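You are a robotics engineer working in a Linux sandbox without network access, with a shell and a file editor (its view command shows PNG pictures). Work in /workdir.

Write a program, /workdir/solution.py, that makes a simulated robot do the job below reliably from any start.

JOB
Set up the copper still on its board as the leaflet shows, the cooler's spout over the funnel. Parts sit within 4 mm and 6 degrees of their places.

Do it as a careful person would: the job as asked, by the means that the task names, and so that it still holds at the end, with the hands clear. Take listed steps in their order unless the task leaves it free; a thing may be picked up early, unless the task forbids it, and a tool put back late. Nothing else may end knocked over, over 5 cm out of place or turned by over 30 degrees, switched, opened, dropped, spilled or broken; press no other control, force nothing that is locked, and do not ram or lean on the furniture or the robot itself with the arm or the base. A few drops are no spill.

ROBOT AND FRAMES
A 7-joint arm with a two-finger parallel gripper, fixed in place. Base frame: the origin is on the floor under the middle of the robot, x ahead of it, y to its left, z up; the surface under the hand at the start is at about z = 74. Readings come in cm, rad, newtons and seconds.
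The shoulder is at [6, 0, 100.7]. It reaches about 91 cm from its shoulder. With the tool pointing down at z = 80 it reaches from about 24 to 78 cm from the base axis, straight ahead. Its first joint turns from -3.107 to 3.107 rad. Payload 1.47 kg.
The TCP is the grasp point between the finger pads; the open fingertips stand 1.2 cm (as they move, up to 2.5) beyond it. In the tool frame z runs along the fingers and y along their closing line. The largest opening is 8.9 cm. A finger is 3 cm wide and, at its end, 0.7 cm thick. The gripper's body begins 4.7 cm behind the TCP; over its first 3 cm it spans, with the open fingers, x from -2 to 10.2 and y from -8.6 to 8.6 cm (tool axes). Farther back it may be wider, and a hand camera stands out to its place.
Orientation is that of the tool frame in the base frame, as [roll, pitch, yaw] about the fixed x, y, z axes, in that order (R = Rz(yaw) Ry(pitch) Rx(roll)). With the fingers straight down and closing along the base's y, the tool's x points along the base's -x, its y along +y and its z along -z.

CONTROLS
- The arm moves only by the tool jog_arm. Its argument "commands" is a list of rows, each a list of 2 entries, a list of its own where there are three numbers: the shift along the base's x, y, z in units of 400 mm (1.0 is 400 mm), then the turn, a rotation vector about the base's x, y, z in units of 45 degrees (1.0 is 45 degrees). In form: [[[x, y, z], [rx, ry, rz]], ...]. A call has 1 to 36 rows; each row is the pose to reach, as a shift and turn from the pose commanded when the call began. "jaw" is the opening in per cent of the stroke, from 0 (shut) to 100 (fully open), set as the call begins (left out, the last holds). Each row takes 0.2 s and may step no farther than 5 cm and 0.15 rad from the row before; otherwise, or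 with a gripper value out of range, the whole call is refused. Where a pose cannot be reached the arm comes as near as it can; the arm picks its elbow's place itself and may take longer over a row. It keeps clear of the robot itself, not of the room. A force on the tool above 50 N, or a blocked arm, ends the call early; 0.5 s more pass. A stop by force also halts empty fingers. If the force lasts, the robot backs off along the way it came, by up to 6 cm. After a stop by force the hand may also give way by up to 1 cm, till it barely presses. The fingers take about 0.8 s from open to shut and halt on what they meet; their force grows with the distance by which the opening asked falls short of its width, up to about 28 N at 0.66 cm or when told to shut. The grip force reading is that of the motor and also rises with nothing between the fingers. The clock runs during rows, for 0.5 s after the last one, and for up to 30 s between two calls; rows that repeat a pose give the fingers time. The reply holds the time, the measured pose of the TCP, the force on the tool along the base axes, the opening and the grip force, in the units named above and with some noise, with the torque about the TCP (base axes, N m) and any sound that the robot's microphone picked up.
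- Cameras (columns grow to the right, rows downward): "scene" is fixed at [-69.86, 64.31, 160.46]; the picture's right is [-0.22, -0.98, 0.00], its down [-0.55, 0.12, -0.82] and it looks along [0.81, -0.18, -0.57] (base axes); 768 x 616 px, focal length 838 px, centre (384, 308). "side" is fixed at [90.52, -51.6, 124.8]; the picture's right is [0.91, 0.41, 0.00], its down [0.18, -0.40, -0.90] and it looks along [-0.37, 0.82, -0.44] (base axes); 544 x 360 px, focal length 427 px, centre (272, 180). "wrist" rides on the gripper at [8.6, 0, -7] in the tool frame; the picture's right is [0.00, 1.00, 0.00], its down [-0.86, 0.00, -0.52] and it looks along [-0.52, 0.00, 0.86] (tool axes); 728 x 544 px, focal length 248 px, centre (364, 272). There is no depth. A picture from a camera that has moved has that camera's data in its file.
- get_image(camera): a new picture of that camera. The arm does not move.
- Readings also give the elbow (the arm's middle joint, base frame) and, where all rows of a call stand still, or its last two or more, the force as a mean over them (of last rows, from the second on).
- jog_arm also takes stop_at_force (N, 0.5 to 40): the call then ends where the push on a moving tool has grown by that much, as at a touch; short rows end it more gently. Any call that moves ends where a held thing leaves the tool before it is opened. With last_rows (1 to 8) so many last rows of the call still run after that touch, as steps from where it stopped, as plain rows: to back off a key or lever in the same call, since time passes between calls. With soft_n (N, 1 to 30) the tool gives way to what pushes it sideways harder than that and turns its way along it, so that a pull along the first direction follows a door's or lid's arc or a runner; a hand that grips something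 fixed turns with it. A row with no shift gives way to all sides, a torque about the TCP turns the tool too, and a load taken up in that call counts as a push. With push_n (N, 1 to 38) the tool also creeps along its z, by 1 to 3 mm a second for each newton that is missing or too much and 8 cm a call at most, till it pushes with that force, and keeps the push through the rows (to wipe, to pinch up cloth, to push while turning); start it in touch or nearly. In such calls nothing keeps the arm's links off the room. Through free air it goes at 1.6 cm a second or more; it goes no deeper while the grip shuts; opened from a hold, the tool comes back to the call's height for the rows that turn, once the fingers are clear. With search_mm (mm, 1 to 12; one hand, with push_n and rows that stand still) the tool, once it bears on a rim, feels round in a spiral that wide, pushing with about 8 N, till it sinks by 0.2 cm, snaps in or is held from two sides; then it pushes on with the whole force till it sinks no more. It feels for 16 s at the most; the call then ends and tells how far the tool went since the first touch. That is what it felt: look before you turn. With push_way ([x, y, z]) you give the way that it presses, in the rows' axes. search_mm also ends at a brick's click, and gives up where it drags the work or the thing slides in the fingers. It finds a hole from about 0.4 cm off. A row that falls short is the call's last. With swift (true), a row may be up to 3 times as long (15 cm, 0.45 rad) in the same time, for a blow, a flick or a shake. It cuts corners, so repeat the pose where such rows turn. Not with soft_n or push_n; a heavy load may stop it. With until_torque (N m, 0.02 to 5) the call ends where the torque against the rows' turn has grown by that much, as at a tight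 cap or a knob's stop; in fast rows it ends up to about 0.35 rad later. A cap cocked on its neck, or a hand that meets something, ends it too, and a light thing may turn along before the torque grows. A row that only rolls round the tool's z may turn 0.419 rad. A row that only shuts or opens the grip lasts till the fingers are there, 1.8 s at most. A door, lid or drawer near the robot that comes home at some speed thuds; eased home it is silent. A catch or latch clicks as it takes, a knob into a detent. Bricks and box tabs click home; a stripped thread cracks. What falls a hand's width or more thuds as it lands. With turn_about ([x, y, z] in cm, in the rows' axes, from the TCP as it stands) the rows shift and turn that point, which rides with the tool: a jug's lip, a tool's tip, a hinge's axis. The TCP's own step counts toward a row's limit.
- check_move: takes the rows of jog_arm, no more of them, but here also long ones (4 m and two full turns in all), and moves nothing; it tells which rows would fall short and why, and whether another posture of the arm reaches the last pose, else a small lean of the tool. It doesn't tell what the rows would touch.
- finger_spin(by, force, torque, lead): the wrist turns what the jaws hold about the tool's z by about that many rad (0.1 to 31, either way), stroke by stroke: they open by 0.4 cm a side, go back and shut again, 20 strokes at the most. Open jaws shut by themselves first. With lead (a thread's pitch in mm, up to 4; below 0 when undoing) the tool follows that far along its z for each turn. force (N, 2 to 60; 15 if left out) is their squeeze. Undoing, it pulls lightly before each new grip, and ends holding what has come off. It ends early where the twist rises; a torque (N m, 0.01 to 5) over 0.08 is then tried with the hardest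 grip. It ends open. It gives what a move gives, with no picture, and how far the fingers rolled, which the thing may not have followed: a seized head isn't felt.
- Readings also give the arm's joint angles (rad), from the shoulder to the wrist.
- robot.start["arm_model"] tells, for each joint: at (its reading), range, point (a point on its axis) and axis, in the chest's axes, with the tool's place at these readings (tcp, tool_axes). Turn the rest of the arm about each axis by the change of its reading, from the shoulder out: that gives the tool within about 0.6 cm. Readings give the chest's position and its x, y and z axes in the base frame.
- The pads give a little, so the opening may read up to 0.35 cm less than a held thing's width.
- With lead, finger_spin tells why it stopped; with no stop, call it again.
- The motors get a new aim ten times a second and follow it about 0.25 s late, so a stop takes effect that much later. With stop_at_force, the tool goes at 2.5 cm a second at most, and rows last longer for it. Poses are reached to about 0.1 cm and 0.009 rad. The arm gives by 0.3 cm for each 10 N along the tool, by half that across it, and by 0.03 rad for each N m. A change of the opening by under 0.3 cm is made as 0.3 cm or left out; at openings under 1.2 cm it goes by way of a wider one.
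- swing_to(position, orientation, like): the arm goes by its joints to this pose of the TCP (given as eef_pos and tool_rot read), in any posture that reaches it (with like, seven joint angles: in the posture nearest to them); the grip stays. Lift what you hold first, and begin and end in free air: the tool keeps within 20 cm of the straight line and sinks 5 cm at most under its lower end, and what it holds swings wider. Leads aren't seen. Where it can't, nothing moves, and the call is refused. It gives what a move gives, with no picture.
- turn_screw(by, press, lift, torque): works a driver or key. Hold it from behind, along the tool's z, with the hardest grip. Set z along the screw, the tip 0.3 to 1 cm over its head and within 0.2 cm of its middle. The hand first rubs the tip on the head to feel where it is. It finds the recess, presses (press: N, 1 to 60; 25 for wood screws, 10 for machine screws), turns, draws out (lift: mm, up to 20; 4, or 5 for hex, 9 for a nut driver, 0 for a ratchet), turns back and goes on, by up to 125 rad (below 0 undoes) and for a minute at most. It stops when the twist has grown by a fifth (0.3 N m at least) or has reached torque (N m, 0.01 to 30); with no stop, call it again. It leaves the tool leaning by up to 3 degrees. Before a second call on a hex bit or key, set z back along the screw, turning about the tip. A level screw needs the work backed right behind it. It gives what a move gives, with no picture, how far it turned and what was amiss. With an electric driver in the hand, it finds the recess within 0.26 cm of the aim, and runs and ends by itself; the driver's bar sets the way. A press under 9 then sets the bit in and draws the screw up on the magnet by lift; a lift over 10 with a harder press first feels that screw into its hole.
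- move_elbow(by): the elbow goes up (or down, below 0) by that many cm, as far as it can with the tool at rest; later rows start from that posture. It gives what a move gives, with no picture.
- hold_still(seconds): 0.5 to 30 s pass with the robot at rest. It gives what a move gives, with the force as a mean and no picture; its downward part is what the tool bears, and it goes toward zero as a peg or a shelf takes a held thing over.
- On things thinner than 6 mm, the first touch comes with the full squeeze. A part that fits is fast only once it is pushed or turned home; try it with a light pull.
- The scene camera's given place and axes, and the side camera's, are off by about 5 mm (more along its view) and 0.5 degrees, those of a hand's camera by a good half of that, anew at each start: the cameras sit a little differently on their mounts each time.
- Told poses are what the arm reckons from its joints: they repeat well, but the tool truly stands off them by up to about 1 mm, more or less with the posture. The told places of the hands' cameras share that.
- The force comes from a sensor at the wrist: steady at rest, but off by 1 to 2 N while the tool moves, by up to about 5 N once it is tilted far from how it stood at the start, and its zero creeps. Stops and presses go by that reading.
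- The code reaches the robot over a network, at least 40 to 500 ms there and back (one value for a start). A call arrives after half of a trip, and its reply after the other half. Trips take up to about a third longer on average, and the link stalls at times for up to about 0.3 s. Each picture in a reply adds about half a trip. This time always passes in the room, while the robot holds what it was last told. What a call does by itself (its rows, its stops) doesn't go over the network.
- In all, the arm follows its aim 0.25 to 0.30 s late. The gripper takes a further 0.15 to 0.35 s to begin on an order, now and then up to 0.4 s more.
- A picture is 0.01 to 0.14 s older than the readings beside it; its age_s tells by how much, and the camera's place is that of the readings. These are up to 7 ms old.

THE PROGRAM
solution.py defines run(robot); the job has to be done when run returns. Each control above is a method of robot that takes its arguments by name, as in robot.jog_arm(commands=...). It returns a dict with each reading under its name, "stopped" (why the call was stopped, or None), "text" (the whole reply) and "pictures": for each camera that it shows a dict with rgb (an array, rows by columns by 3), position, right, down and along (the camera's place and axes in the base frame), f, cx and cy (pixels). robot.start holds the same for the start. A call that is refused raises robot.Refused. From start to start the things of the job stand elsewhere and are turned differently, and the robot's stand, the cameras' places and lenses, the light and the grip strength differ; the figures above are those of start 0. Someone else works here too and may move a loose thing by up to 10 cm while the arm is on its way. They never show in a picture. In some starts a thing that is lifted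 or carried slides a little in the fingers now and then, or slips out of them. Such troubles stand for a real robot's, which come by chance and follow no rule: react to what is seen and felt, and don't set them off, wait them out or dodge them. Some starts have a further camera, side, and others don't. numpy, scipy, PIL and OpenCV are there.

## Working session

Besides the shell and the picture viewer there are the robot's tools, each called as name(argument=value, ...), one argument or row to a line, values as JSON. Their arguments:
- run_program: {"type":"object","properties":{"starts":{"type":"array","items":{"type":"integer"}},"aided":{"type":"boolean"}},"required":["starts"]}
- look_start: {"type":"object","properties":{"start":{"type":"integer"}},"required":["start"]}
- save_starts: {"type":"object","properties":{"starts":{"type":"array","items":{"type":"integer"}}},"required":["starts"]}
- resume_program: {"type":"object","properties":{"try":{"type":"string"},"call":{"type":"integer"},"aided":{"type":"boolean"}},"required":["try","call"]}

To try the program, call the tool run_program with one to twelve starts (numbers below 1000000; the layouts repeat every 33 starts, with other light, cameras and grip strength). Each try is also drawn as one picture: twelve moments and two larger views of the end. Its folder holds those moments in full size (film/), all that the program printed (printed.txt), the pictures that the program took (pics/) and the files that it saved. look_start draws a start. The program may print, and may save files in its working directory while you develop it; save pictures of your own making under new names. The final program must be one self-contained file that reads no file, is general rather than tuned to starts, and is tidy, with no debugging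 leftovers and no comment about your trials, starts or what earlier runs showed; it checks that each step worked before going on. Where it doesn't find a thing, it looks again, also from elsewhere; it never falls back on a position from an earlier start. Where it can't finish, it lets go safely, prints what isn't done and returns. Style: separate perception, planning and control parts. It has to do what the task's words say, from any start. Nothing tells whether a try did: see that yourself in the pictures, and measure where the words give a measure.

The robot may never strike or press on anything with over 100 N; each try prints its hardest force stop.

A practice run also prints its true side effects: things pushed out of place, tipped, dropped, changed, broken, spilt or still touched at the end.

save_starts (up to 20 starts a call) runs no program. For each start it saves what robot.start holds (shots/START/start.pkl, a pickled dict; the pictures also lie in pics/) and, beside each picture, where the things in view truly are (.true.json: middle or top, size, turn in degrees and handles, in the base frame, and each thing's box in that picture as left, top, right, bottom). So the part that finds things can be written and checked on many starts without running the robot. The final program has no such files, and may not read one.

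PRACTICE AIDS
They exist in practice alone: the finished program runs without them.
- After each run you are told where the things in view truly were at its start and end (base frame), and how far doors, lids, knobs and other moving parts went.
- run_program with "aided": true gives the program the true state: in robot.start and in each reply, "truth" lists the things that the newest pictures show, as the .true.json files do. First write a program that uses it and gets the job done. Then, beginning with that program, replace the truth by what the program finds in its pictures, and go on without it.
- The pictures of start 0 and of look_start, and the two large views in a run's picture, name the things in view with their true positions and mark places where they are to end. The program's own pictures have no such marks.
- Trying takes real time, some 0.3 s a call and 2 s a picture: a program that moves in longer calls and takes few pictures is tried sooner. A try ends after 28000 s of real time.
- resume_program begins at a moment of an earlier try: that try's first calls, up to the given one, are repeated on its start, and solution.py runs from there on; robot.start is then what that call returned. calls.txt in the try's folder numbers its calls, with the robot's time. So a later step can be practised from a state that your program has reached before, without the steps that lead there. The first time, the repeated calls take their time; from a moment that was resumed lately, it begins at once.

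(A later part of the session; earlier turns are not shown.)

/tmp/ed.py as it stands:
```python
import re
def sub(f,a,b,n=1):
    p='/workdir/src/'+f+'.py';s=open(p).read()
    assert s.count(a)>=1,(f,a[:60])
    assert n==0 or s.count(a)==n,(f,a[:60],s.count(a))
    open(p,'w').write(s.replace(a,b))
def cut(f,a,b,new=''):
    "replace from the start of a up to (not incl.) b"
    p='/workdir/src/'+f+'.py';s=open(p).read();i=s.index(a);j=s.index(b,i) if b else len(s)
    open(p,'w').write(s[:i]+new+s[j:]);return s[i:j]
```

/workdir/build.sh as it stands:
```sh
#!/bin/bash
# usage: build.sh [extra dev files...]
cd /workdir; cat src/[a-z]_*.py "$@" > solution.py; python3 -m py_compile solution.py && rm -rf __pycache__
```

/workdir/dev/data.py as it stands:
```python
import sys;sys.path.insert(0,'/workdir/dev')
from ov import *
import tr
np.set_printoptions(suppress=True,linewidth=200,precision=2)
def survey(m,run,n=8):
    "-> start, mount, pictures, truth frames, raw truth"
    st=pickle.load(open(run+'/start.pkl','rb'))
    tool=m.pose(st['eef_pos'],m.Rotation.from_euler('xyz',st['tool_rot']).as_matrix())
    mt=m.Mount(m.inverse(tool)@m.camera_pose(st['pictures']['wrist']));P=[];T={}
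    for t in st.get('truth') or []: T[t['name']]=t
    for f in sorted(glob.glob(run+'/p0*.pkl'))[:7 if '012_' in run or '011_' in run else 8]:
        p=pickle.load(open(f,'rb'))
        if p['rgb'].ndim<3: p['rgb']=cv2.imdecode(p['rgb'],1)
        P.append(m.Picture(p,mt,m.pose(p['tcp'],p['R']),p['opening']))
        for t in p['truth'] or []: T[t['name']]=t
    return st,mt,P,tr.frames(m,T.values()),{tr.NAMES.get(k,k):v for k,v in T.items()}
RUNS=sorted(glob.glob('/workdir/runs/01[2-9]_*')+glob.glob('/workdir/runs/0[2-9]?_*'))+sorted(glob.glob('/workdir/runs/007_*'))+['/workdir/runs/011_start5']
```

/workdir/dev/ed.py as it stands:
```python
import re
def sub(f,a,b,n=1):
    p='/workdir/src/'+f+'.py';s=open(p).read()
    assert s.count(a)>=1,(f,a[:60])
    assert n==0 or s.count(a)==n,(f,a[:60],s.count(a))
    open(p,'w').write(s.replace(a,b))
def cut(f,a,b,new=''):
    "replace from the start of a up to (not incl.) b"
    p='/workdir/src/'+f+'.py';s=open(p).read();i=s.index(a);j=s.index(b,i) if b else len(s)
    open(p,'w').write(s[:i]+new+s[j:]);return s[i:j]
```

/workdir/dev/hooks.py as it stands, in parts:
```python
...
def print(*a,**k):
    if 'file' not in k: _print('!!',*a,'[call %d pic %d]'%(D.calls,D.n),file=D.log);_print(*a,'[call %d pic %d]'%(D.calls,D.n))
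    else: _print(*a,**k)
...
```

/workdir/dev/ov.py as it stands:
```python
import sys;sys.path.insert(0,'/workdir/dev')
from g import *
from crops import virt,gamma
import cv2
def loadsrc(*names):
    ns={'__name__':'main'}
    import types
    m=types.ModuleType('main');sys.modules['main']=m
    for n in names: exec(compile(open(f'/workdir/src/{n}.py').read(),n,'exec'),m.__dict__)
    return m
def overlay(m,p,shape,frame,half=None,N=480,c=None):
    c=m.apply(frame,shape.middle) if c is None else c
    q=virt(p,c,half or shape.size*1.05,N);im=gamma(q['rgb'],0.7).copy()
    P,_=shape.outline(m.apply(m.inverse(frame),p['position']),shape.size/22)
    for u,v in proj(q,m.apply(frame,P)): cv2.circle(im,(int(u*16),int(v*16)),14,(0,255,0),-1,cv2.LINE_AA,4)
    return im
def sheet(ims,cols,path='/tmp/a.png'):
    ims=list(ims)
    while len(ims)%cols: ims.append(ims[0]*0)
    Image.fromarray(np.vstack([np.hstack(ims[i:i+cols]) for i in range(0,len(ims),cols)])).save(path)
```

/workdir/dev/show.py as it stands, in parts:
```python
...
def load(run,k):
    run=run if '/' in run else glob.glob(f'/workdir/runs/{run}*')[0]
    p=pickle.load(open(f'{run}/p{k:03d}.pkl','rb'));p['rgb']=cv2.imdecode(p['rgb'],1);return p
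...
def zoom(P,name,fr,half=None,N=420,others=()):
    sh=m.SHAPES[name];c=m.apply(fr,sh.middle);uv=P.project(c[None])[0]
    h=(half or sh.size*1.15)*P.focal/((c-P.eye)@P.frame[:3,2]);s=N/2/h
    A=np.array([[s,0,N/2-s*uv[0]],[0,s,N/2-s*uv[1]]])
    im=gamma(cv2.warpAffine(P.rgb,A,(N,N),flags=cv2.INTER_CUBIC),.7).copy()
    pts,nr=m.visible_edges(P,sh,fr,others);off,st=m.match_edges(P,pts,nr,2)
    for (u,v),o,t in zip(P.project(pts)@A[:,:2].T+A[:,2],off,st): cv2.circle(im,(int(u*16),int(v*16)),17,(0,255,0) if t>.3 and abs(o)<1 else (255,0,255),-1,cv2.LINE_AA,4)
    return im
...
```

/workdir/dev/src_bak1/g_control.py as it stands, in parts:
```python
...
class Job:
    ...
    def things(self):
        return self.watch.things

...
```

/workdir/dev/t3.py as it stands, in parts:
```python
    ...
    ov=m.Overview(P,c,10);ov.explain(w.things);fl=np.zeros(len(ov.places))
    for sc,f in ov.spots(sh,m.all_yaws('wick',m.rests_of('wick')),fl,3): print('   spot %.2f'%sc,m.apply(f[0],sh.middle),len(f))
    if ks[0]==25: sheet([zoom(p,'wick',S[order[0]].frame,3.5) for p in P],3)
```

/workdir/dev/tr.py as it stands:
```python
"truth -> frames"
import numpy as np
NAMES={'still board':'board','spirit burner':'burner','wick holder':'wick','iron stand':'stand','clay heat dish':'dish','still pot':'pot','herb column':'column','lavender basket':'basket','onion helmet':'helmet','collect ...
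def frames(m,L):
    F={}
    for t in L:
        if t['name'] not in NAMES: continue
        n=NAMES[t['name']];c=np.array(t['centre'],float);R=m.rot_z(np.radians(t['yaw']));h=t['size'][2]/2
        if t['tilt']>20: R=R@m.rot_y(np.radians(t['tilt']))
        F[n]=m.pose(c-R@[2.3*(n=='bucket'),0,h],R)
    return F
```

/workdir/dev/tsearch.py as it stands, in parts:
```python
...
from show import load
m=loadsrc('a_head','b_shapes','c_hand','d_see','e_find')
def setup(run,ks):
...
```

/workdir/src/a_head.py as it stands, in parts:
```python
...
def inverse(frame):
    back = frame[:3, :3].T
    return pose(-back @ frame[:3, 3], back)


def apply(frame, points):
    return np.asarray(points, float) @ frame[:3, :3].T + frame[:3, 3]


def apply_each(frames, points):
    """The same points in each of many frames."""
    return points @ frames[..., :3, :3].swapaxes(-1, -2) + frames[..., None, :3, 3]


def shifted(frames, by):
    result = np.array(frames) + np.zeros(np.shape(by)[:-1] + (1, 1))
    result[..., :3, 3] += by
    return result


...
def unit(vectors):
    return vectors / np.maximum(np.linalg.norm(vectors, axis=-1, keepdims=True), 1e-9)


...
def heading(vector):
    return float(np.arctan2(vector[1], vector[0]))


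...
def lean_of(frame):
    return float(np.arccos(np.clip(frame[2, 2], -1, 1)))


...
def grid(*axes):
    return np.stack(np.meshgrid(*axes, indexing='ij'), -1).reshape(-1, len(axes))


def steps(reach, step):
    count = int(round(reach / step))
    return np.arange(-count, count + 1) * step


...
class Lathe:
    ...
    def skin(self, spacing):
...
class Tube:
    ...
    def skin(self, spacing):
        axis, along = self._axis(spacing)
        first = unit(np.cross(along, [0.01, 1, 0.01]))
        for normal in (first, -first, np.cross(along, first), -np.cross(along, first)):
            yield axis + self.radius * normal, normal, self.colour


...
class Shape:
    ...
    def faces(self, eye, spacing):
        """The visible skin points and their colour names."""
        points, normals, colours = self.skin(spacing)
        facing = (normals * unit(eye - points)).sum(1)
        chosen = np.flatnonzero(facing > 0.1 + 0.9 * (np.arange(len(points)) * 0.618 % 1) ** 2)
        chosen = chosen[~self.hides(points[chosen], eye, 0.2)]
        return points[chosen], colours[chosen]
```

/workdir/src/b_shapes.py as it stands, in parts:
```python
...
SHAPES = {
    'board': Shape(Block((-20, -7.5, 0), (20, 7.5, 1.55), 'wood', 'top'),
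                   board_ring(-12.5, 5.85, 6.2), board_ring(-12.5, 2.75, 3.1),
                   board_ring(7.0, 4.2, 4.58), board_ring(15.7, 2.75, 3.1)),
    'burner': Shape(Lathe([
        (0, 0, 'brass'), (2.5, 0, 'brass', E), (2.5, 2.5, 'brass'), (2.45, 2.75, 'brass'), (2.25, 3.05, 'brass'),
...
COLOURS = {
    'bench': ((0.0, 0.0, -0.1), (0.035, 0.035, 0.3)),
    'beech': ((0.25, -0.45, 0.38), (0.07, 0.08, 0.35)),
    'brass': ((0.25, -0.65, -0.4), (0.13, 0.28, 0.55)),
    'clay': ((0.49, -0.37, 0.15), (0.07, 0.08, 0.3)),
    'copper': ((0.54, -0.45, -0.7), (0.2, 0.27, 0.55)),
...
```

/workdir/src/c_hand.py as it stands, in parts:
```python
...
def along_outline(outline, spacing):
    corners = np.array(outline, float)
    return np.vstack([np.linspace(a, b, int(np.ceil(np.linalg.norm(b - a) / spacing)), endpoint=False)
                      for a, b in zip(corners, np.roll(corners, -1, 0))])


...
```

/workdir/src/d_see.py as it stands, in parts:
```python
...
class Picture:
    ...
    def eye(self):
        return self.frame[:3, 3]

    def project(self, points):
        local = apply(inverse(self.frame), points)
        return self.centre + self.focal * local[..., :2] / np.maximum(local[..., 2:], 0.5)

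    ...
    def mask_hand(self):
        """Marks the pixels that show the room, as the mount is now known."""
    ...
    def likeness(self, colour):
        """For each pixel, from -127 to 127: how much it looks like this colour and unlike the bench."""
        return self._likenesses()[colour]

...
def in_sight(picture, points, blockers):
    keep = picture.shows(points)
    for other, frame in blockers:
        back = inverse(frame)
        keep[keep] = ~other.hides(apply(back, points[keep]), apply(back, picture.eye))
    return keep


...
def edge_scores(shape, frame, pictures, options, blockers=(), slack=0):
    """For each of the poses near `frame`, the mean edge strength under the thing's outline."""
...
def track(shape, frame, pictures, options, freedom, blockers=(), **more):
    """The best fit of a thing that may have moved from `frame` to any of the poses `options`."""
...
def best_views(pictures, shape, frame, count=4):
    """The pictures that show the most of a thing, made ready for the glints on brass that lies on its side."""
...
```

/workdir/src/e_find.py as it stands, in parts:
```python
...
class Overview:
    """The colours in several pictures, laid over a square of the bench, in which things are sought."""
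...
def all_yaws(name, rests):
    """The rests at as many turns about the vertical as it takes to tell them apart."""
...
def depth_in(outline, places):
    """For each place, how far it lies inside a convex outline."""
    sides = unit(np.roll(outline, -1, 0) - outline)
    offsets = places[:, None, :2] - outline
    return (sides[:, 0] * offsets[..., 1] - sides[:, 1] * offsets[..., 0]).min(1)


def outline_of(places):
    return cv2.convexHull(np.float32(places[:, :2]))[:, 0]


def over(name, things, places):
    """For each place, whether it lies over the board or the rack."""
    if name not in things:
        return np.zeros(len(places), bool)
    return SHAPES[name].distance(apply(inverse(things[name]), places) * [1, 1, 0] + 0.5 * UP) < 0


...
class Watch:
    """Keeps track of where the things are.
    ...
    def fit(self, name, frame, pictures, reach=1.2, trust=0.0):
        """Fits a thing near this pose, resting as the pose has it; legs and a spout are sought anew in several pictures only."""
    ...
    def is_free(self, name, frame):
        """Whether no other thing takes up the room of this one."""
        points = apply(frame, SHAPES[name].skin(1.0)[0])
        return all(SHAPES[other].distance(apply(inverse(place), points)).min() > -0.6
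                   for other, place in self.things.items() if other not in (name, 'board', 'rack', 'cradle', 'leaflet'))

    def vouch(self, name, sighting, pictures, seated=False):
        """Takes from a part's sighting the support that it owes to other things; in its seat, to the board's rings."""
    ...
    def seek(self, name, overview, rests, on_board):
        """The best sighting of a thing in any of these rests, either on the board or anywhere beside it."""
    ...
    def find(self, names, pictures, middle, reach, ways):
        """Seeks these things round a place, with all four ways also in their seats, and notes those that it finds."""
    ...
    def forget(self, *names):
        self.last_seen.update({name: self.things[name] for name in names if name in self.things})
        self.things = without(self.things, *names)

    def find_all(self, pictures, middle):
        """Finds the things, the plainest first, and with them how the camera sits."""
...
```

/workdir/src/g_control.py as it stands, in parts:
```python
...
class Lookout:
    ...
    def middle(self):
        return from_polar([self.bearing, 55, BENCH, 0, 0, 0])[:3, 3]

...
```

View /tmp/a.png

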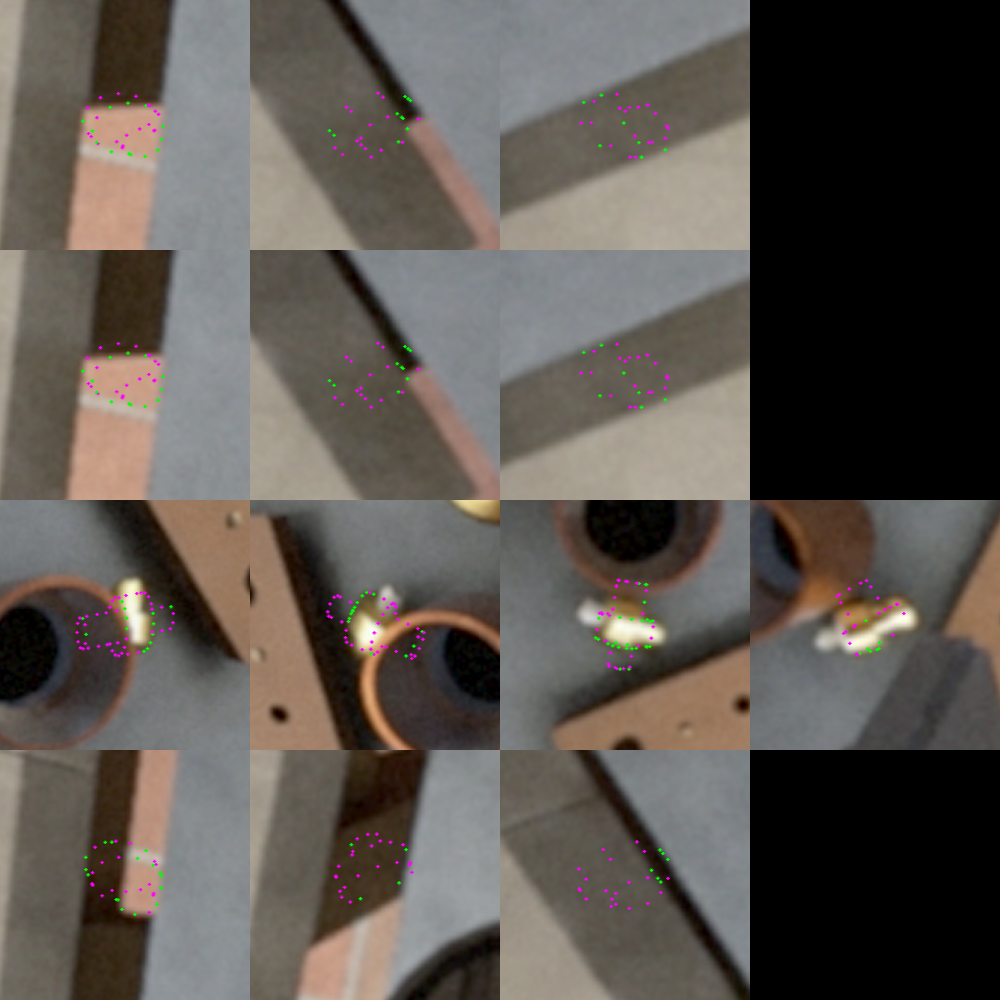

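```bash
cd /workdir/dev; cat > /tmp/e5.py <<'EOF'
import sys;sys.path.insert(0,'/workdir/dev')
from ed import sub,cut
cut('d_see',"def colour_match","def edge_points",'''def colour_scores(shape, frame, pictures, options, blockers=()):
    """For each of the poses near `frame`, from -1 to 1: how well the pictures show the thing's colours there."""
    values = [np.zeros((len(options), 5))]
    for picture in pictures:
        points, colours = shape.faces(apply(inverse(frame), picture.eye), shape.grain)
        keep = in_sight(picture, apply(frame, points), blockers)
        pixels = picture.pixels(picture.project(apply_each(options, points)))
        values += [picture.likeness(colour)[pixels[:, keep & (colours == colour)]] for colour in set(colours)]
    return np.hstack(values).mean(1) / 127


def colour_match(shape, frame, pictures, blockers=()):
    return float(colour_scores(shape, frame, pictures, frame[None], blockers)[0])


def bareness(shape, frame, pictures, floors):
    """From -1 to 1: how much the pixels close round a thing have one of the floors' colours."""
    values = [np.full(10, 64)]
    for picture in pictures:
        hull = along_outline(outline_of(picture.project(apply(frame, shape.skin(shape.grain)[0]))), 3.0)
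        pixels = picture.pixels(hull + 5 * unit(hull - hull.mean(0)))
        pixels = pixels[picture.usable.ravel()[pixels] > 0]
        values.append(np.max([picture.likeness(floor)[pixels] for floor in floors], axis=0))
    return float(np.concatenate(values).mean() / 127)


''')
o=cut('e_find',"def outline_of","def over(")
d=cut('e_find',"def depth_in","def over(")
sub('a_head',"class Lathe:\n",o+d+"class Lathe:\n")
o=cut('c_hand',"def along_outline","def finger_points")
sub('a_head',"class Lathe:\n",o+"class Lathe:\n")
sub('e_find',"""        if over('board', self.things, apply(frame, shape.middle[None]))[0]:
            sighting.colour = 0.2 if name == 'flask' else sighting.colour if seated else min(sighting.colour, 0.2)
""","""        if over('board', self.things, apply(frame, shape.middle[None]))[0]:
            sighting.colour = 0.2 if name == 'flask' else sighting.colour if seated else min(sighting.colour, 0.2)
        elif lean_of(frame) > 0.5:
            sighting.colour = min(sighting.colour, 0.2 + bareness(shape, frame, rests, ['bench']))
""")
cut('e_find',"        if len(frames) > 3:","    def seek(",'''        if len(frames) > 3:
            pictures, shifts = best_views(pictures, shape, frames[0]), grid(*[steps(reach, reach / 4)] * 2, [0])
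            options = [shifted(frame, shifts) for frame in frames[:64]]
            scores = np.array([edge_scores(shape, frame, pictures, near, slack=1)
                               + (0.3 * colour_scores(shape, frame, pictures, near) if shape.size < 8 else 0)
                               for frame, near in zip(frames, options)])
            frames = [options[index][scores[index].argmax()] for index in np.argsort(-scores.max(1))]
        return [self.fit(name, frame, pictures, reach) for frame in frames[:3 if shape.size > 4 else 5]]

''')
sub('d_see','''def bareness(shape, frame, pictures, floors):
    """From -1 to 1: how much the pixels close round a thing have one of the floors' colours."""''','''def bareness(shape, frame, pictures):
    """From -1 to 1: how much the pixels close round a thing look like bare bench."""''')
sub('d_see',"""        pixels = pixels[picture.usable.ravel()[pixels] > 0]
        values.append(np.max([picture.likeness(floor)[pixels] for floor in floors], axis=0))
""","""        values.append(picture.likeness('bench')[pixels[picture.usable.ravel()[pixels] > 0]])
""")
sub('e_find',"rests, ['bench'])","rests)")
EOF
python3 /tmp/e5.py; sed -i 's/L=sorted(getattr(w,.last.,\[\]),key=lambda x:-x.score)/L=sorted(getattr(w,"last",[]),key=lambda x:-x.score)/' t2.py; (OMP_NUM_THREADS=1 python3 t2.py 017_start1 012_start67 012_start78 012_start83 007_start57 007_start60 > /tmp/o1.txt 2>&1 &); OMP_NUM_THREADS=1 python3 t2.py 016_ 017_start32 017_start4 012_start9 007_start59; cat /tmp/o1.txt
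```

```text
012_start92
  wick        11s 0.37 s0.35 c0.07 k0.00 e62.1 l125 | 0.37 s0.35 c0.07 k0.00 e62.1 l125 | 0.36 s0.33 c0.09 k0.00 e21.0 l122
 -> 71s missing ['wick'] bad {} [ 0.11  0.15 -0.99] [-0.28  0.04  0.32] boa91 lea113 ped102 dis100 pot100 buc103 sta92 cra98 pip91 hel86 coi85 col93 bur88 bas84 fla83 rac111 fun96 the60
012_start98
 -> 48s missing [] bad {} [0.12 0.06 0.1 ] [-0.04 -0.04 -0.08] boa97 lea113 ped105 dis100 pot85 buc97 sta88 cra85 pip87 hel80 coi82 col103 bur77 bas77 fla78 rac111 fun106 the86 wic88
016_start10
 -> 56s missing [] bad {} [ 0.11 -0.11 -0.76] [0.06 0.12 0.06] boa104 lea112 ped109 dis110 pot89 buc107 sta96 cra99 pip89 hel92 coi87 col99 bur81 bas90 fla91 rac118 fun104 the78 wic86
016_start11
  leaflet     3s 0.59 s0.44 c0.50 k0.00 e-1 l0 | 0.59 s0.43 c0.51 k0.00 e-1 l0 | 0.44 s0.35 c0.32 k0.00 e-1 l0
 -> 50s missing [] bad {} [-0.15 -0.44 -0.03] [-0.13 -0.31 -0.06] boa98 lea94 ped105 dis111 pot88 buc98 sta101 cra91 pip89 hel88 coi83 col97 bur76 bas87 fla92 rac119 fun102 the92 wic86
/016_start3
 -> 49s missing [] bad {} [-0.    0.11 -0.08] [ 0.03  0.29 -0.1 ] boa104 lea119 ped111 dis113 pot92 buc110 sta100 cra95 pip95 hel103 coi84 col100 bur85 bas87 fla90 rac118 fun114 the90 wic101
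/016_start7
 -> 55s missing [] bad {} [-0.02  0.11 -0.27] [-0.14  0.26 -0.02] boa97 lea110 ped103 dis109 pot94 buc100 sta99 cra95 pip94 hel92 coi87 col90 bur86 bas88 fla83 rac114 fun98 the85 wic78
017_start32
 -> 55s missing [] bad {} [-0.18 -0.43 -0.24] [0.34 0.38 0.19] boa94 lea99 ped100 dis105 pot84 buc88 sta94 cra83 pip84 hel78 coi75 col80 bur80 bas80 fla86 rac109 fun95 the85 wic91
/017_start4
 -> 49s missing [] bad {} [-0.02  0.16  0.14] [ 0.03  0.3  -0.21] boa106 lea110 ped106 dis110 pot93 buc106 sta96 cra87 pip93 hel100 coi90 col100 bur88 bas88 fla90 rac117 fun109 the85 wic101
007_start59
  leaflet     2s 0.68 s0.48 c0.65 k0.00 e-1 l0 | 0.68 s0.50 c0.59 k0.00 e-1 l0 | 0.68 s0.50 c0.59 k0.00 e-1 l0
 -> 50s missing [] bad {} [0.19 0.2  0.2 ] [ 0.14  0.14 -0.09] boa102 lea88 ped108 dis103 pot99 buc78 sta90 cra89 pip88 hel96 coi88 col112 bur104 bas96 fla85 rac103 fun97 the89 wic66
012_start67
  wick        13s 0.52 s0.47 c0.18 k0.00 e0.2 l72 | 0.45 s0.32 c0.44 k0.00 e0.3 l124 | 0.41 s0.43 c-0.05 k0.00 e61.4 l123
 -> 64s missing [] bad {} [-0.07  0.11  0.43] [-0.05  0.02 -0.03] boa100 lea103 ped106 dis110 pot99 buc109 sta88 cra88 pip92 hel90 coi92 col103 bur95 bas96 fla88 rac111 fun105 the88 wic74
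012_start78
  wick        7s 0.76 s0.58 c0.62 k0.00 e0.1 l90 | 0.74 s0.56 c0.60 k0.00 e0.0 l91 | 0.33 s0.23 c0.34 k0.00 e21.2 l0
 -> 54s missing [] bad {} [-0.49  0.08  0.07] [-0.09  0.23  0.21] boa105 lea113 ped107 dis113 pot101 buc112 sta100 cra100 pip92 hel97 coi93 col97 bur79 bas90 fla92 rac120 fun107 the91 wic76
012_start83
  funnel      2s 0.75 s0.62 c0.44 k0.00 e0.1 l68 | 0.60 s0.46 c0.44 k0.00 e0.1 l66 | 0.25 s0.23 c0.10 k0.00 e23.5 l0
 -> 50s missing [] bad {} [-0.08 -0.18 -0.31] [ 0.08  0.05 -0.16] boa105 lea116 ped106 dis106 pot93 buc105 sta95 cra87 pip85 hel87 coi92 col108 bur94 bas92 fla90 rac113 fun75 the87 wic79
/017_start1
  wick        9s 0.56 s0.46 c0.34 k0.00 e0.0 l74 | 0.54 s0.36 c0.62 k0.00 e0.1 l88 | 0.52 s0.34 c0.61 k0.00 e57.1 l120
 -> 58s missing [] bad {} [-0.25  0.28 -0.34] [-0.24  0.15  0.28] boa95 lea104 ped102 dis105 pot81 buc87 sta77 cra86 pip76 hel78 coi78 col84 bur71 bas83 fla75 rac113 fun90 the95 wic63
017_start17
  funnel      7s 0.68 s0.59 c0.28 k0.00 e0.2 l69 | 0.43 s0.36 c0.24 k0.00 e0.2 l59 | 0.30 s0.26 c0.15 k0.00 e25.0 l0
 -> 57s missing [] bad {} [-0.    0.1  -0.29] [-0.23 -0.06  0.12] boa95 lea98 ped100 dis106 pot95 buc104 sta95 cra86 pip88 hel89 coi91 col95 bur82 bas94 fla93 rac111 fun69 the82 wic77
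007_start57
  funnel      4s 0.77 s0.68 c0.33 k0.00 e0.1 l67 | 0.77 s0.67 c0.33 k0.00 e0.1 l68 | 0.24 s0.23 c0.04 k0.00 e3.0 l0
 -> 68s missing [] bad {} [0.2  0.08 0.25] [-0.31  0.32  0.14] boa84 lea113 ped102 dis100 pot92 buc98 sta91 cra93 pip82 hel91 coi80 col107 bur94 bas90 fla93 rac104 fun75 the97 wic69
007_start60
  funnel      3s 0.69 s0.59 c0.34 k0.00 e0.1 l68 | 0.49 s0.43 c0.18 k0.00 e0.5 l67 | 0.12 s0.35 c-0.75 k0.00 e14.8 l0
 -> 68s missing [] bad {} [-0.4   0.19 -0.3 ] [-0.35  0.19 -0.18] boa97 lea112 ped106 dis110 pot99 buc108 sta96 cra97 pip92 hel96 coi87 col91 bur92 bas100 fla89 rac106 fun69 the71 wic85
```

```bash
cd /workdir/dev; cat > t10.py <<'EOF'
from data import *
import show
m=show.m
st,mt,P,F,T=survey(m,'/workdir/runs/012_start92');mt.error=np.r_[.11,.15,-.99,np.radians([-.28,.04,.32])]
print(T['wick'])
sheet([show.zoom(p,'wick',F['wick'],5,250) for p in P],4)
EOF
OMP_NUM_THREADS=1 python3 t10.py
```

```text
{'name': 'wick holder', 'centre': [29.8, -18.2, 75.8], 'size': [2.2, 2.2, 3.5], 'yaw': 27.0, 'tilt': 9, 'foot_top_z': [73.9, 77.8]}
```

View /tmp/a.png

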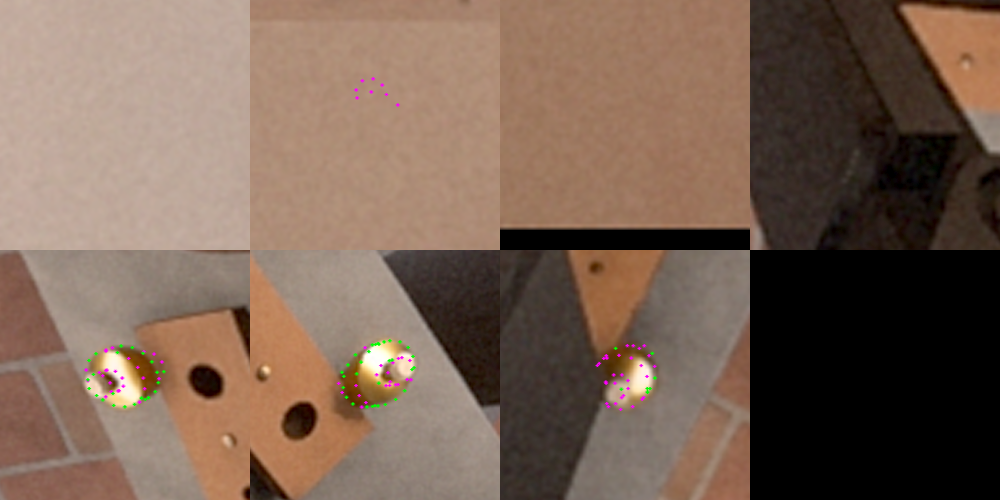

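```bash
cd /workdir/dev; cat > t11.py <<'EOF'
from data import *
m=loadsrc('a_head','b_shapes','c_hand','d_see','e_find')
st,mt,P,F,T=survey(m,'/workdir/runs/012_start92')
w=m.Watch(np.eye(4),st['pictures']['wrist']);w.mount=mt
az=m.heading(F['board'][:3,3]-m.SHOULDER);mid=m.SHOULDER+55*np.array([np.cos(az),np.sin(az),0])
try: w.things,w.field,mt.error=pickle.load(open('/tmp/w92.pkl','rb'));[p.mask_hand() for p in P]
except FileNotFoundError: w.find_all(P,mid);pickle.dump((w.things,w.field,mt.error),open('/tmp/w92.pkl','wb'))
w.forget('wick');w.last_seen={}
print('depth',m.depth_in(w.field,F['wick'][None,:3,3]))
s=w.fit('wick',F['wick'],P);print(s.score,s.support,s.colour,w.is_free('wick',s.frame));s=w.vouch('wick',s,P);print(s.score,s.support)
sp=m.Overview.spots
def spots(o,shape,rests,floors,count):
    for sc,fr in sp(o,shape,rests,floors,12): print('  spot %.2f'%sc,fr[0][:3,3],len(rests));
    i=np.argmin(np.linalg.norm(o.places-F['wick'][:3,3],axis=1));print('  true cell',floors[i],max(o.scores(shape,r,0)[i] for r in rests))
    yield from sp(o,shape,rests,floors,count)
m.Overview.spots=spots
w.find(['wick'],P,mid,66,1);print(w.things.get('wick'))
EOF
OMP_NUM_THREADS=1 python3 t11.py
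```

```text
depth [2.29]
0.620999238929307 0.5945945945945946 0.08801548111570799 True
0.620999238929307 0.5945945945945946
  spot 0.43 [35.51 34.08 74.  ] 1
  spot 0.43 [32.51 34.08 74.  ] 1
  spot 0.43 [ 34.51 -38.42  74.  ] 1
  spot 0.42 [ 34.01 -30.42  74.4 ] 1
  spot 0.40 [62.01 34.58 74.  ] 1
  spot 0.41 [36.51 34.08 74.  ] 1
  spot 0.43 [31.01 34.08 74.  ] 1
  spot 0.36 [ 37.51 -25.42  74.  ] 1
  spot 0.36 [60.01 34.58 74.  ] 1
  spot 0.37 [40.01 34.08 74.  ] 1
  spot 0.32 [ 34.01 -17.92  74.4 ] 1
  spot 0.30 [ 90.01 -36.92  74.  ] 1
  true cell 0.0 0.2537113
None
```

```bash
cd /workdir/dev; cat > /tmp/e6.py <<'EOF'
import sys;sys.path.insert(0,'/workdir/dev')
from ed import sub,cut
sub('d_see',"""            near['brass'] = np.maximum(near['brass'], 0.1 * near.pop('glint'))
""","""            glint = np.maximum(near.pop('glint'), self.smooth[..., :2].min(2).ravel() > 240)
            near['brass'] = np.maximum(near['brass'], 0.15 * glint)
""")
sub('e_find',"all_yaws(name, rests), floors, 5):","all_yaws(name, rests), floors, 5 if shape.size > 4 else 14 if len(rests) == 1 else 8):")
EOF
python3 /tmp/e6.py; OMP_NUM_THREADS=1 python3 t11.py
```

```text
depth [2.29]
0.6540600957289867 0.5945945945945946 0.19821833711464032 True
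0.6540600957289867 0.5945945945945946
  spot 0.43 [35.51 34.08 74.  ] 1
  spot 0.43 [32.51 34.08 74.  ] 1
  spot 0.43 [ 34.51 -38.42  74.  ] 1
  spot 0.42 [ 34.01 -30.42  74.4 ] 1
  spot 0.40 [62.01 34.58 74.  ] 1
  spot 0.41 [36.51 34.08 74.  ] 1
  spot 0.43 [31.01 34.08 74.  ] 1
  spot 0.36 [ 37.51 -25.42  74.  ] 1
  spot 0.36 [60.01 34.58 74.  ] 1
  spot 0.37 [40.01 34.08 74.  ] 1
  spot 0.32 [ 29.51 -18.42  74.  ] 1
  spot 0.32 [ 34.01 -17.92  74.4 ] 1
  true cell 0.0 0.2987849
[[ -1.    -0.    -0.    29.67]
 [  0.    -1.    -0.   -18.2 ]
 [ -0.    -0.     1.    74.  ]
 [  0.     0.     0.     1.  ]]
```

```bash
cd /workdir/dev; cat > t12.py <<'EOF'
from data import *
m=loadsrc('a_head','b_shapes','c_hand','d_see','e_find')
sh=m.SHAPES['wick']
for r in RUNS:
    if not any(a in r for a in ('012_start92','012_start72','012_start98','016_start7','016_start10','017_start4','007_start59','007_start57')): continue
    st,mt,P,F,T=survey(m,r);f=F['wick'];P=m.best_views(P,sh,f,3);XX=[];WW=[];LL=[];LW=[]
    for p in P:
        g=m.track(sh,f,[p],m.shifted(f,m.grid(*[m.steps(1.2,.15)]*2,[0])),[.3,.3,.02,0,0,0]).frame
        logs=np.log(p.smooth.reshape(-1,3)+6);Fe=logs@np.float32([[1,0,1/3],[-1,-1,1/3],[0,1,1/3]]);s=Fe[::7][p.usable.ravel()[::7]>0];Fe-=np.median(s[np.abs(s[:,:2]).max(1)<.22],axis=0)
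        pts,c=sh.faces(m.apply(m.inverse(g),p.eye),.15);px=p.pixels(p.project(m.apply(g,pts)));XX.append(Fe[px[c=='brass']]);WW.append(Fe[px[c=='white']]);LL.append(p.likeness('brass')[px[c=='brass']]);LW.append(p.likeness('white')[px[c=='white']])
    X=np.vstack(XX);L=np.concatenate(LL);o=np.argsort(X[:,2]);X=X[o];L=L[o];n=len(X)//6
    print(r[-11:],*['%s%d'%(X[i*n:i*n+n].mean(0),L[i*n:i*n+n].mean()) for i in range(6)],'white',np.vstack(WW).mean(0),int(np.concatenate(LW).mean()),len(np.vstack(WW))*100//len(X))
EOF
OMP_NUM_THREADS=1 python3 t12.py
```

```text
012_start72 [ 0.22 -0.59 -0.83]108 [ 0.22 -0.6  -0.69]110 [ 0.24 -0.62 -0.55]109 [ 0.22 -0.56 -0.33]104 [ 0.09 -0.34  0.43]62 [-0.01 -0.11  0.85]64 white [ 0.1  -0.23  0.32] 25 20
012_start92 [ 0.52 -1.18 -1.1 ]-64 [ 0.39 -0.8  -0.71]57 [ 0.21 -0.46 -0.29]86 [ 0.12 -0.32  0.16]41 [ 0.07 -0.27  0.52]36 [-0.05 -0.09  0.91]-2 white [ 0.11 -0.21  0.25] 19 20
012_start98 [ 0.2  -0.53 -0.64]105 [ 0.23 -0.54 -0.34]104 [ 0.28 -0.65 -0.17]113 [ 0.25 -0.55 -0.07]111 [ 0.17 -0.38  0.16]90 [ 0.06 -0.19  0.62]30 white [ 0.07 -0.12  0.54] 82 20
016_start10 [ 0.29 -0.75 -0.79]108 [ 0.22 -0.52 -0.58]110 [ 0.2  -0.47 -0.4 ]102 [ 0.18 -0.35 -0.18]82 [ 0.11 -0.24  0.14]41 [ 0.01 -0.07  0.59]17 white [ 0.06 -0.1   0.41] 69 20
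/016_start7 [ 0.26 -0.69 -0.88]103 [ 0.22 -0.63 -0.6 ]114 [ 0.19 -0.46 -0.38]105 [ 0.12 -0.3  -0.13]71 [ 0.11 -0.31  0.21]59 [ 0.02 -0.13  0.72]50 white [ 0.07 -0.18  0.43] 53 20
/017_start4 [ 0.28 -0.72 -0.66]114 [ 0.24 -0.62 -0.5 ]115 [ 0.21 -0.52 -0.36]109 [ 0.22 -0.5  -0.21]100 [ 0.22 -0.48 -0.  ]105 [ 0.04 -0.17  0.54]33 white [ 0.06 -0.1   0.52] 78 20
007_start57 [ 0.45 -0.84 -1.49]-37 [ 0.3  -0.73 -1.08]72 [ 0.24 -0.58 -0.82]103 [ 0.25 -0.44 -0.4 ]102 [ 0.15 -0.4   0.12]93 [ 0.1  -0.35  0.59]72 white [ 0.12 -0.24 -0.  ] -17 20
007_start59 [ 0.59 -1.48 -1.  ]-105 [ 0.42 -0.76 -0.63]74 [ 0.27 -0.4  -0.26]106 [ 0.22 -0.35  0.16]91 [ 0.1  -0.31  0.57]58 [ 0.02 -0.15  0.89]76 white [ 0.12 -0.23  0.22] 0 19
```

```bash
cd /workdir/dev; cat > /tmp/e7.py <<'EOF'
import sys;sys.path.insert(0,'/workdir/dev')
from ed import sub,cut
cut('d_see',"            near = {name: np.exp(","            rival = {","""            near = {}
            for shade, (mean, width) in COLOURS.items():
                name = shade.split()[-1]
                fit = np.exp(-0.5 * (((features - np.float32(mean)) / np.float32(width)) ** 2).sum(1))
                near[name] = np.maximum(near.get(name, 0), fit)
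""")
sub('b_shapes',"    'glint': ((0.08, -0.3, 0.85), (0.07, 0.17, 0.3)),\n","")
sub('b_shapes',"    'clay': ((0.49","    'deep brass': ((0.5, -1.25, -1.05), (0.1, 0.27, 0.35)),\n    'glinting brass': ((0.04, -0.22, 0.78), (0.05, 0.1, 0.22)),\n    'clay': ((0.49")
sub('b_shapes',"    'glass': ((","    'cotton': ((0.08, -0.16, 0.35), (0.045, 0.08, 0.3)),\n    'glass': ((")
sub('b_shapes',"(0.42, 2.6, 'white', E), (0.44, 3.42, 'white', E)","(0.42, 2.6, 'cotton', E), (0.44, 3.42, 'cotton', E)")
EOF
python3 /tmp/e7.py; OMP_NUM_THREADS=1 python3 t11.py | head -9;  (OMP_NUM_THREADS=1 python3 t2.py 017_start1 012_start67 012_start78 012_start92 007_start57 007_start63 > /tmp/o1.txt 2>&1 &); OMP_NUM_THREADS=1 python3 t2.py 016_start1 017_start32 017_start4 012_start72 007_start59 007_start56| cut -c1-250; sleep 20; cut -c1-250 /tmp/o1.txt
```

```text
depth [2.29]
0.741611810662925 0.5945945945945946 0.4900573868944348 True
0.741611810662925 0.5945945945945946
  spot 0.49 [35.51 34.08 74.  ] 1
  spot 0.49 [32.51 34.08 74.  ] 1
  spot 0.49 [ 30.01 -18.42  74.  ] 1
  spot 0.48 [31.01 34.08 74.  ] 1
  spot 0.48 [36.51 34.08 74.  ] 1
  spot 0.43 [62.01 34.58 74.  ] 1
012_start72
 -> 62s missing [] bad {} [ 0.26 -0.31 -0.16] [0.15 0.35 0.1 ] boa102 lea109 ped110 dis107 pot105 buc115 sta91 cra100 pip97 hel102 coi95 col97 bur98 bas104 fla90 rac101 fun104 the77 wic83
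016_start10
 -> 60s missing [] bad {} [ 0.11 -0.11 -0.76] [0.06 0.12 0.06] boa104 lea112 ped110 dis109 pot89 buc107 sta96 cra99 pip94 hel92 coi88 col99 bur87 bas91 fla91 rac118 fun104 the78 wic88
016_start11
  leaflet     4s 0.59 s0.44 c0.50 k0.00 e-1 l0 | 0.59 s0.43 c0.51 k0.00 e-1 l0 | 0.44 s0.35 c0.32 k0.00 e-1 l0
 -> 60s missing [] bad {} [-0.15 -0.44 -0.03] [-0.13 -0.31 -0.06] boa99 lea94 ped105 dis111 pot88 buc98 sta101 cra91 pip95 hel88 coi84 col97 bur80 bas87 fla92 rac119 fun102 the92 wic89
017_start32
 -> 52s missing [] bad {} [-0.18 -0.43 -0.24] [0.34 0.38 0.19] boa94 lea99 ped100 dis105 pot84 buc88 sta94 cra83 pip89 hel78 coi76 col80 bur81 bas80 fla86 rac109 fun95 the85 wic92
/017_start4
 -> 50s missing [] bad {} [-0.02  0.16  0.14] [ 0.03  0.3  -0.21] boa106 lea110 ped106 dis110 pot93 buc106 sta96 cra87 pip100 hel100 coi90 col100 bur91 bas88 fla90 rac117 fun109 the85 wic101
007_start56
  pot         5s 0.33 s0.23 c0.36 k0.00 e50.0 l0 | 0.16 s0.11 c0.18 k0.00 e66.5 l0 | 0.16 s0.11 c0.18 k0.00 e66.5 l0
  rack        7s 0.51 s0.46 c0.17 k0.00 e-1 l0 | 0.49 s0.46 c0.09 k0.00 e-1 l0 | 0.49 s0.46 c0.09 k0.00 e-1 l0
  wick        17s 0.32 s0.22 c0.30 k0.00 e72.7 l0 | 0.27 s0.19 c0.24 k0.00 e37.4 l0 | 0.27 s0.19 c0.24 k0.00 e37.4 l0
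 -> 87s missing ['pot', 'wick'] bad {} [-0.02  0.01 -0.58] [0.36 0.17 0.05] boa100 lea111 ped98 dis106 buc102 sta87 cra72 pip94 hel100 coi90 col92 bur94 bas84 fla90 rac48 fun58 the88
007_start59
  leaflet     2s 0.68 s0.48 c0.65 k0.00 e-1 l0 | 0.68 s0.50 c0.59 k0.00 e-1 l0 | 0.68 s0.50 c0.59 k0.00 e-1 l0
 -> 53s missing [] bad {} [0.19 0.2  0.2 ] [ 0.14  0.14 -0.09] boa102 lea88 ped108 dis103 pot99 buc78 sta90 cra90 pip97 hel96 coi88 col112 bur105 bas96 fla85 rac103 fun97 the89 wic78
012_start67
  wick        18s 0.52 s0.47 c0.18 k0.00 e0.2 l72 | 0.50 s0.36 c0.48 k0.00 e61.3 l121 | 0.50 s0.36 c0.48 k0.00 e61.3 l121
 -> 75s missing [] bad {} [-0.07  0.11  0.43] [-0.05  0.02 -0.03] boa100 lea103 ped106 dis110 pot99 buc109 sta88 cra88 pip98 hel90 coi93 col103 bur97 bas96 fla88 rac111 fun105 the88 wic78
012_start78
  wick        7s 0.78 s0.58 c0.68 k0.00 e0.1 l90 | 0.77 s0.56 c0.71 k0.00 e0.0 l91 | 0.34 s0.23 c0.37 k0.00 e21.2 l0
 -> 59s missing [] bad {} [-0.49  0.08  0.07] [-0.09  0.23  0.21] boa105 lea113 ped107 dis113 pot101 buc112 sta100 cra100 pip100 hel97 coi94 col97 bur83 bas90 fla92 rac120 fun107 the91 wic81
012_start92
  thermometer 16s 0.62 s0.56 c0.19 k0.00 e0.1 l0 | 0.47 s0.33 c0.48 k0.00 e13.4 l67 | 0.47 s0.33 c0.48 k0.00 e13.4 l67
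 -> 70s missing [] bad {} [ 0.11  0.15 -0.99] [-0.28  0.04  0.32] boa92 lea113 ped102 dis100 pot100 buc104 sta92 cra98 pip97 hel86 coi87 col93 bur91 bas84 fla83 rac111 fun96 the60 wic74
/017_start1
  wick        14s 0.60 s0.49 c0.36 k0.00 e0.0 l73 | 0.55 s0.36 c0.61 k0.00 e57.1 l120 | 0.55 s0.36 c0.61 k0.00 e57.1 l120
 -> 67s missing [] bad {} [-0.25  0.28 -0.34] [-0.24  0.15  0.28] boa95 lea104 ped102 dis105 pot81 buc87 sta77 cra86 pip81 hel78 coi79 col84 bur74 bas83 fla75 rac113 fun90 the95 wic68
017_start17
  funnel      10s 0.68 s0.59 c0.28 k0.00 e0.2 l69 | 0.46 s0.66 c-0.67 k0.00 e36.2 l180 | 0.46 s0.66 c-0.67 k0.00 e36.2 l180
 -> 60s missing [] bad {} [-0.    0.1  -0.29] [-0.23 -0.06  0.12] boa95 lea98 ped100 dis106 pot95 buc104 sta95 cra86 pip93 hel89 coi91 col95 bur84 bas94 fla93 rac111 fun69 the82 wic81
007_start57
  funnel      5s 0.77 s0.68 c0.33 k0.00 e0.1 l67 | 0.77 s0.67 c0.33 k0.00 e0.1 l68 | 0.24 s0.23 c0.04 k0.00 e3.0 l0
 -> 58s missing [] bad {} [0.2  0.08 0.25] [-0.31  0.32  0.14] boa85 lea113 ped102 dis100 pot92 buc98 sta91 cra93 pip86 hel91 coi81 col107 bur97 bas90 fla93 rac104 fun75 the97 wic76
```

```bash
cd /workdir; ./build.sh dev/hooks.py; python3 -c "import ast;ast.parse(open('solution.py').read())"; python3 -m pyflakes solution.py 2>&1 | head
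```

```text
python3.13: No module named pyflakes
```

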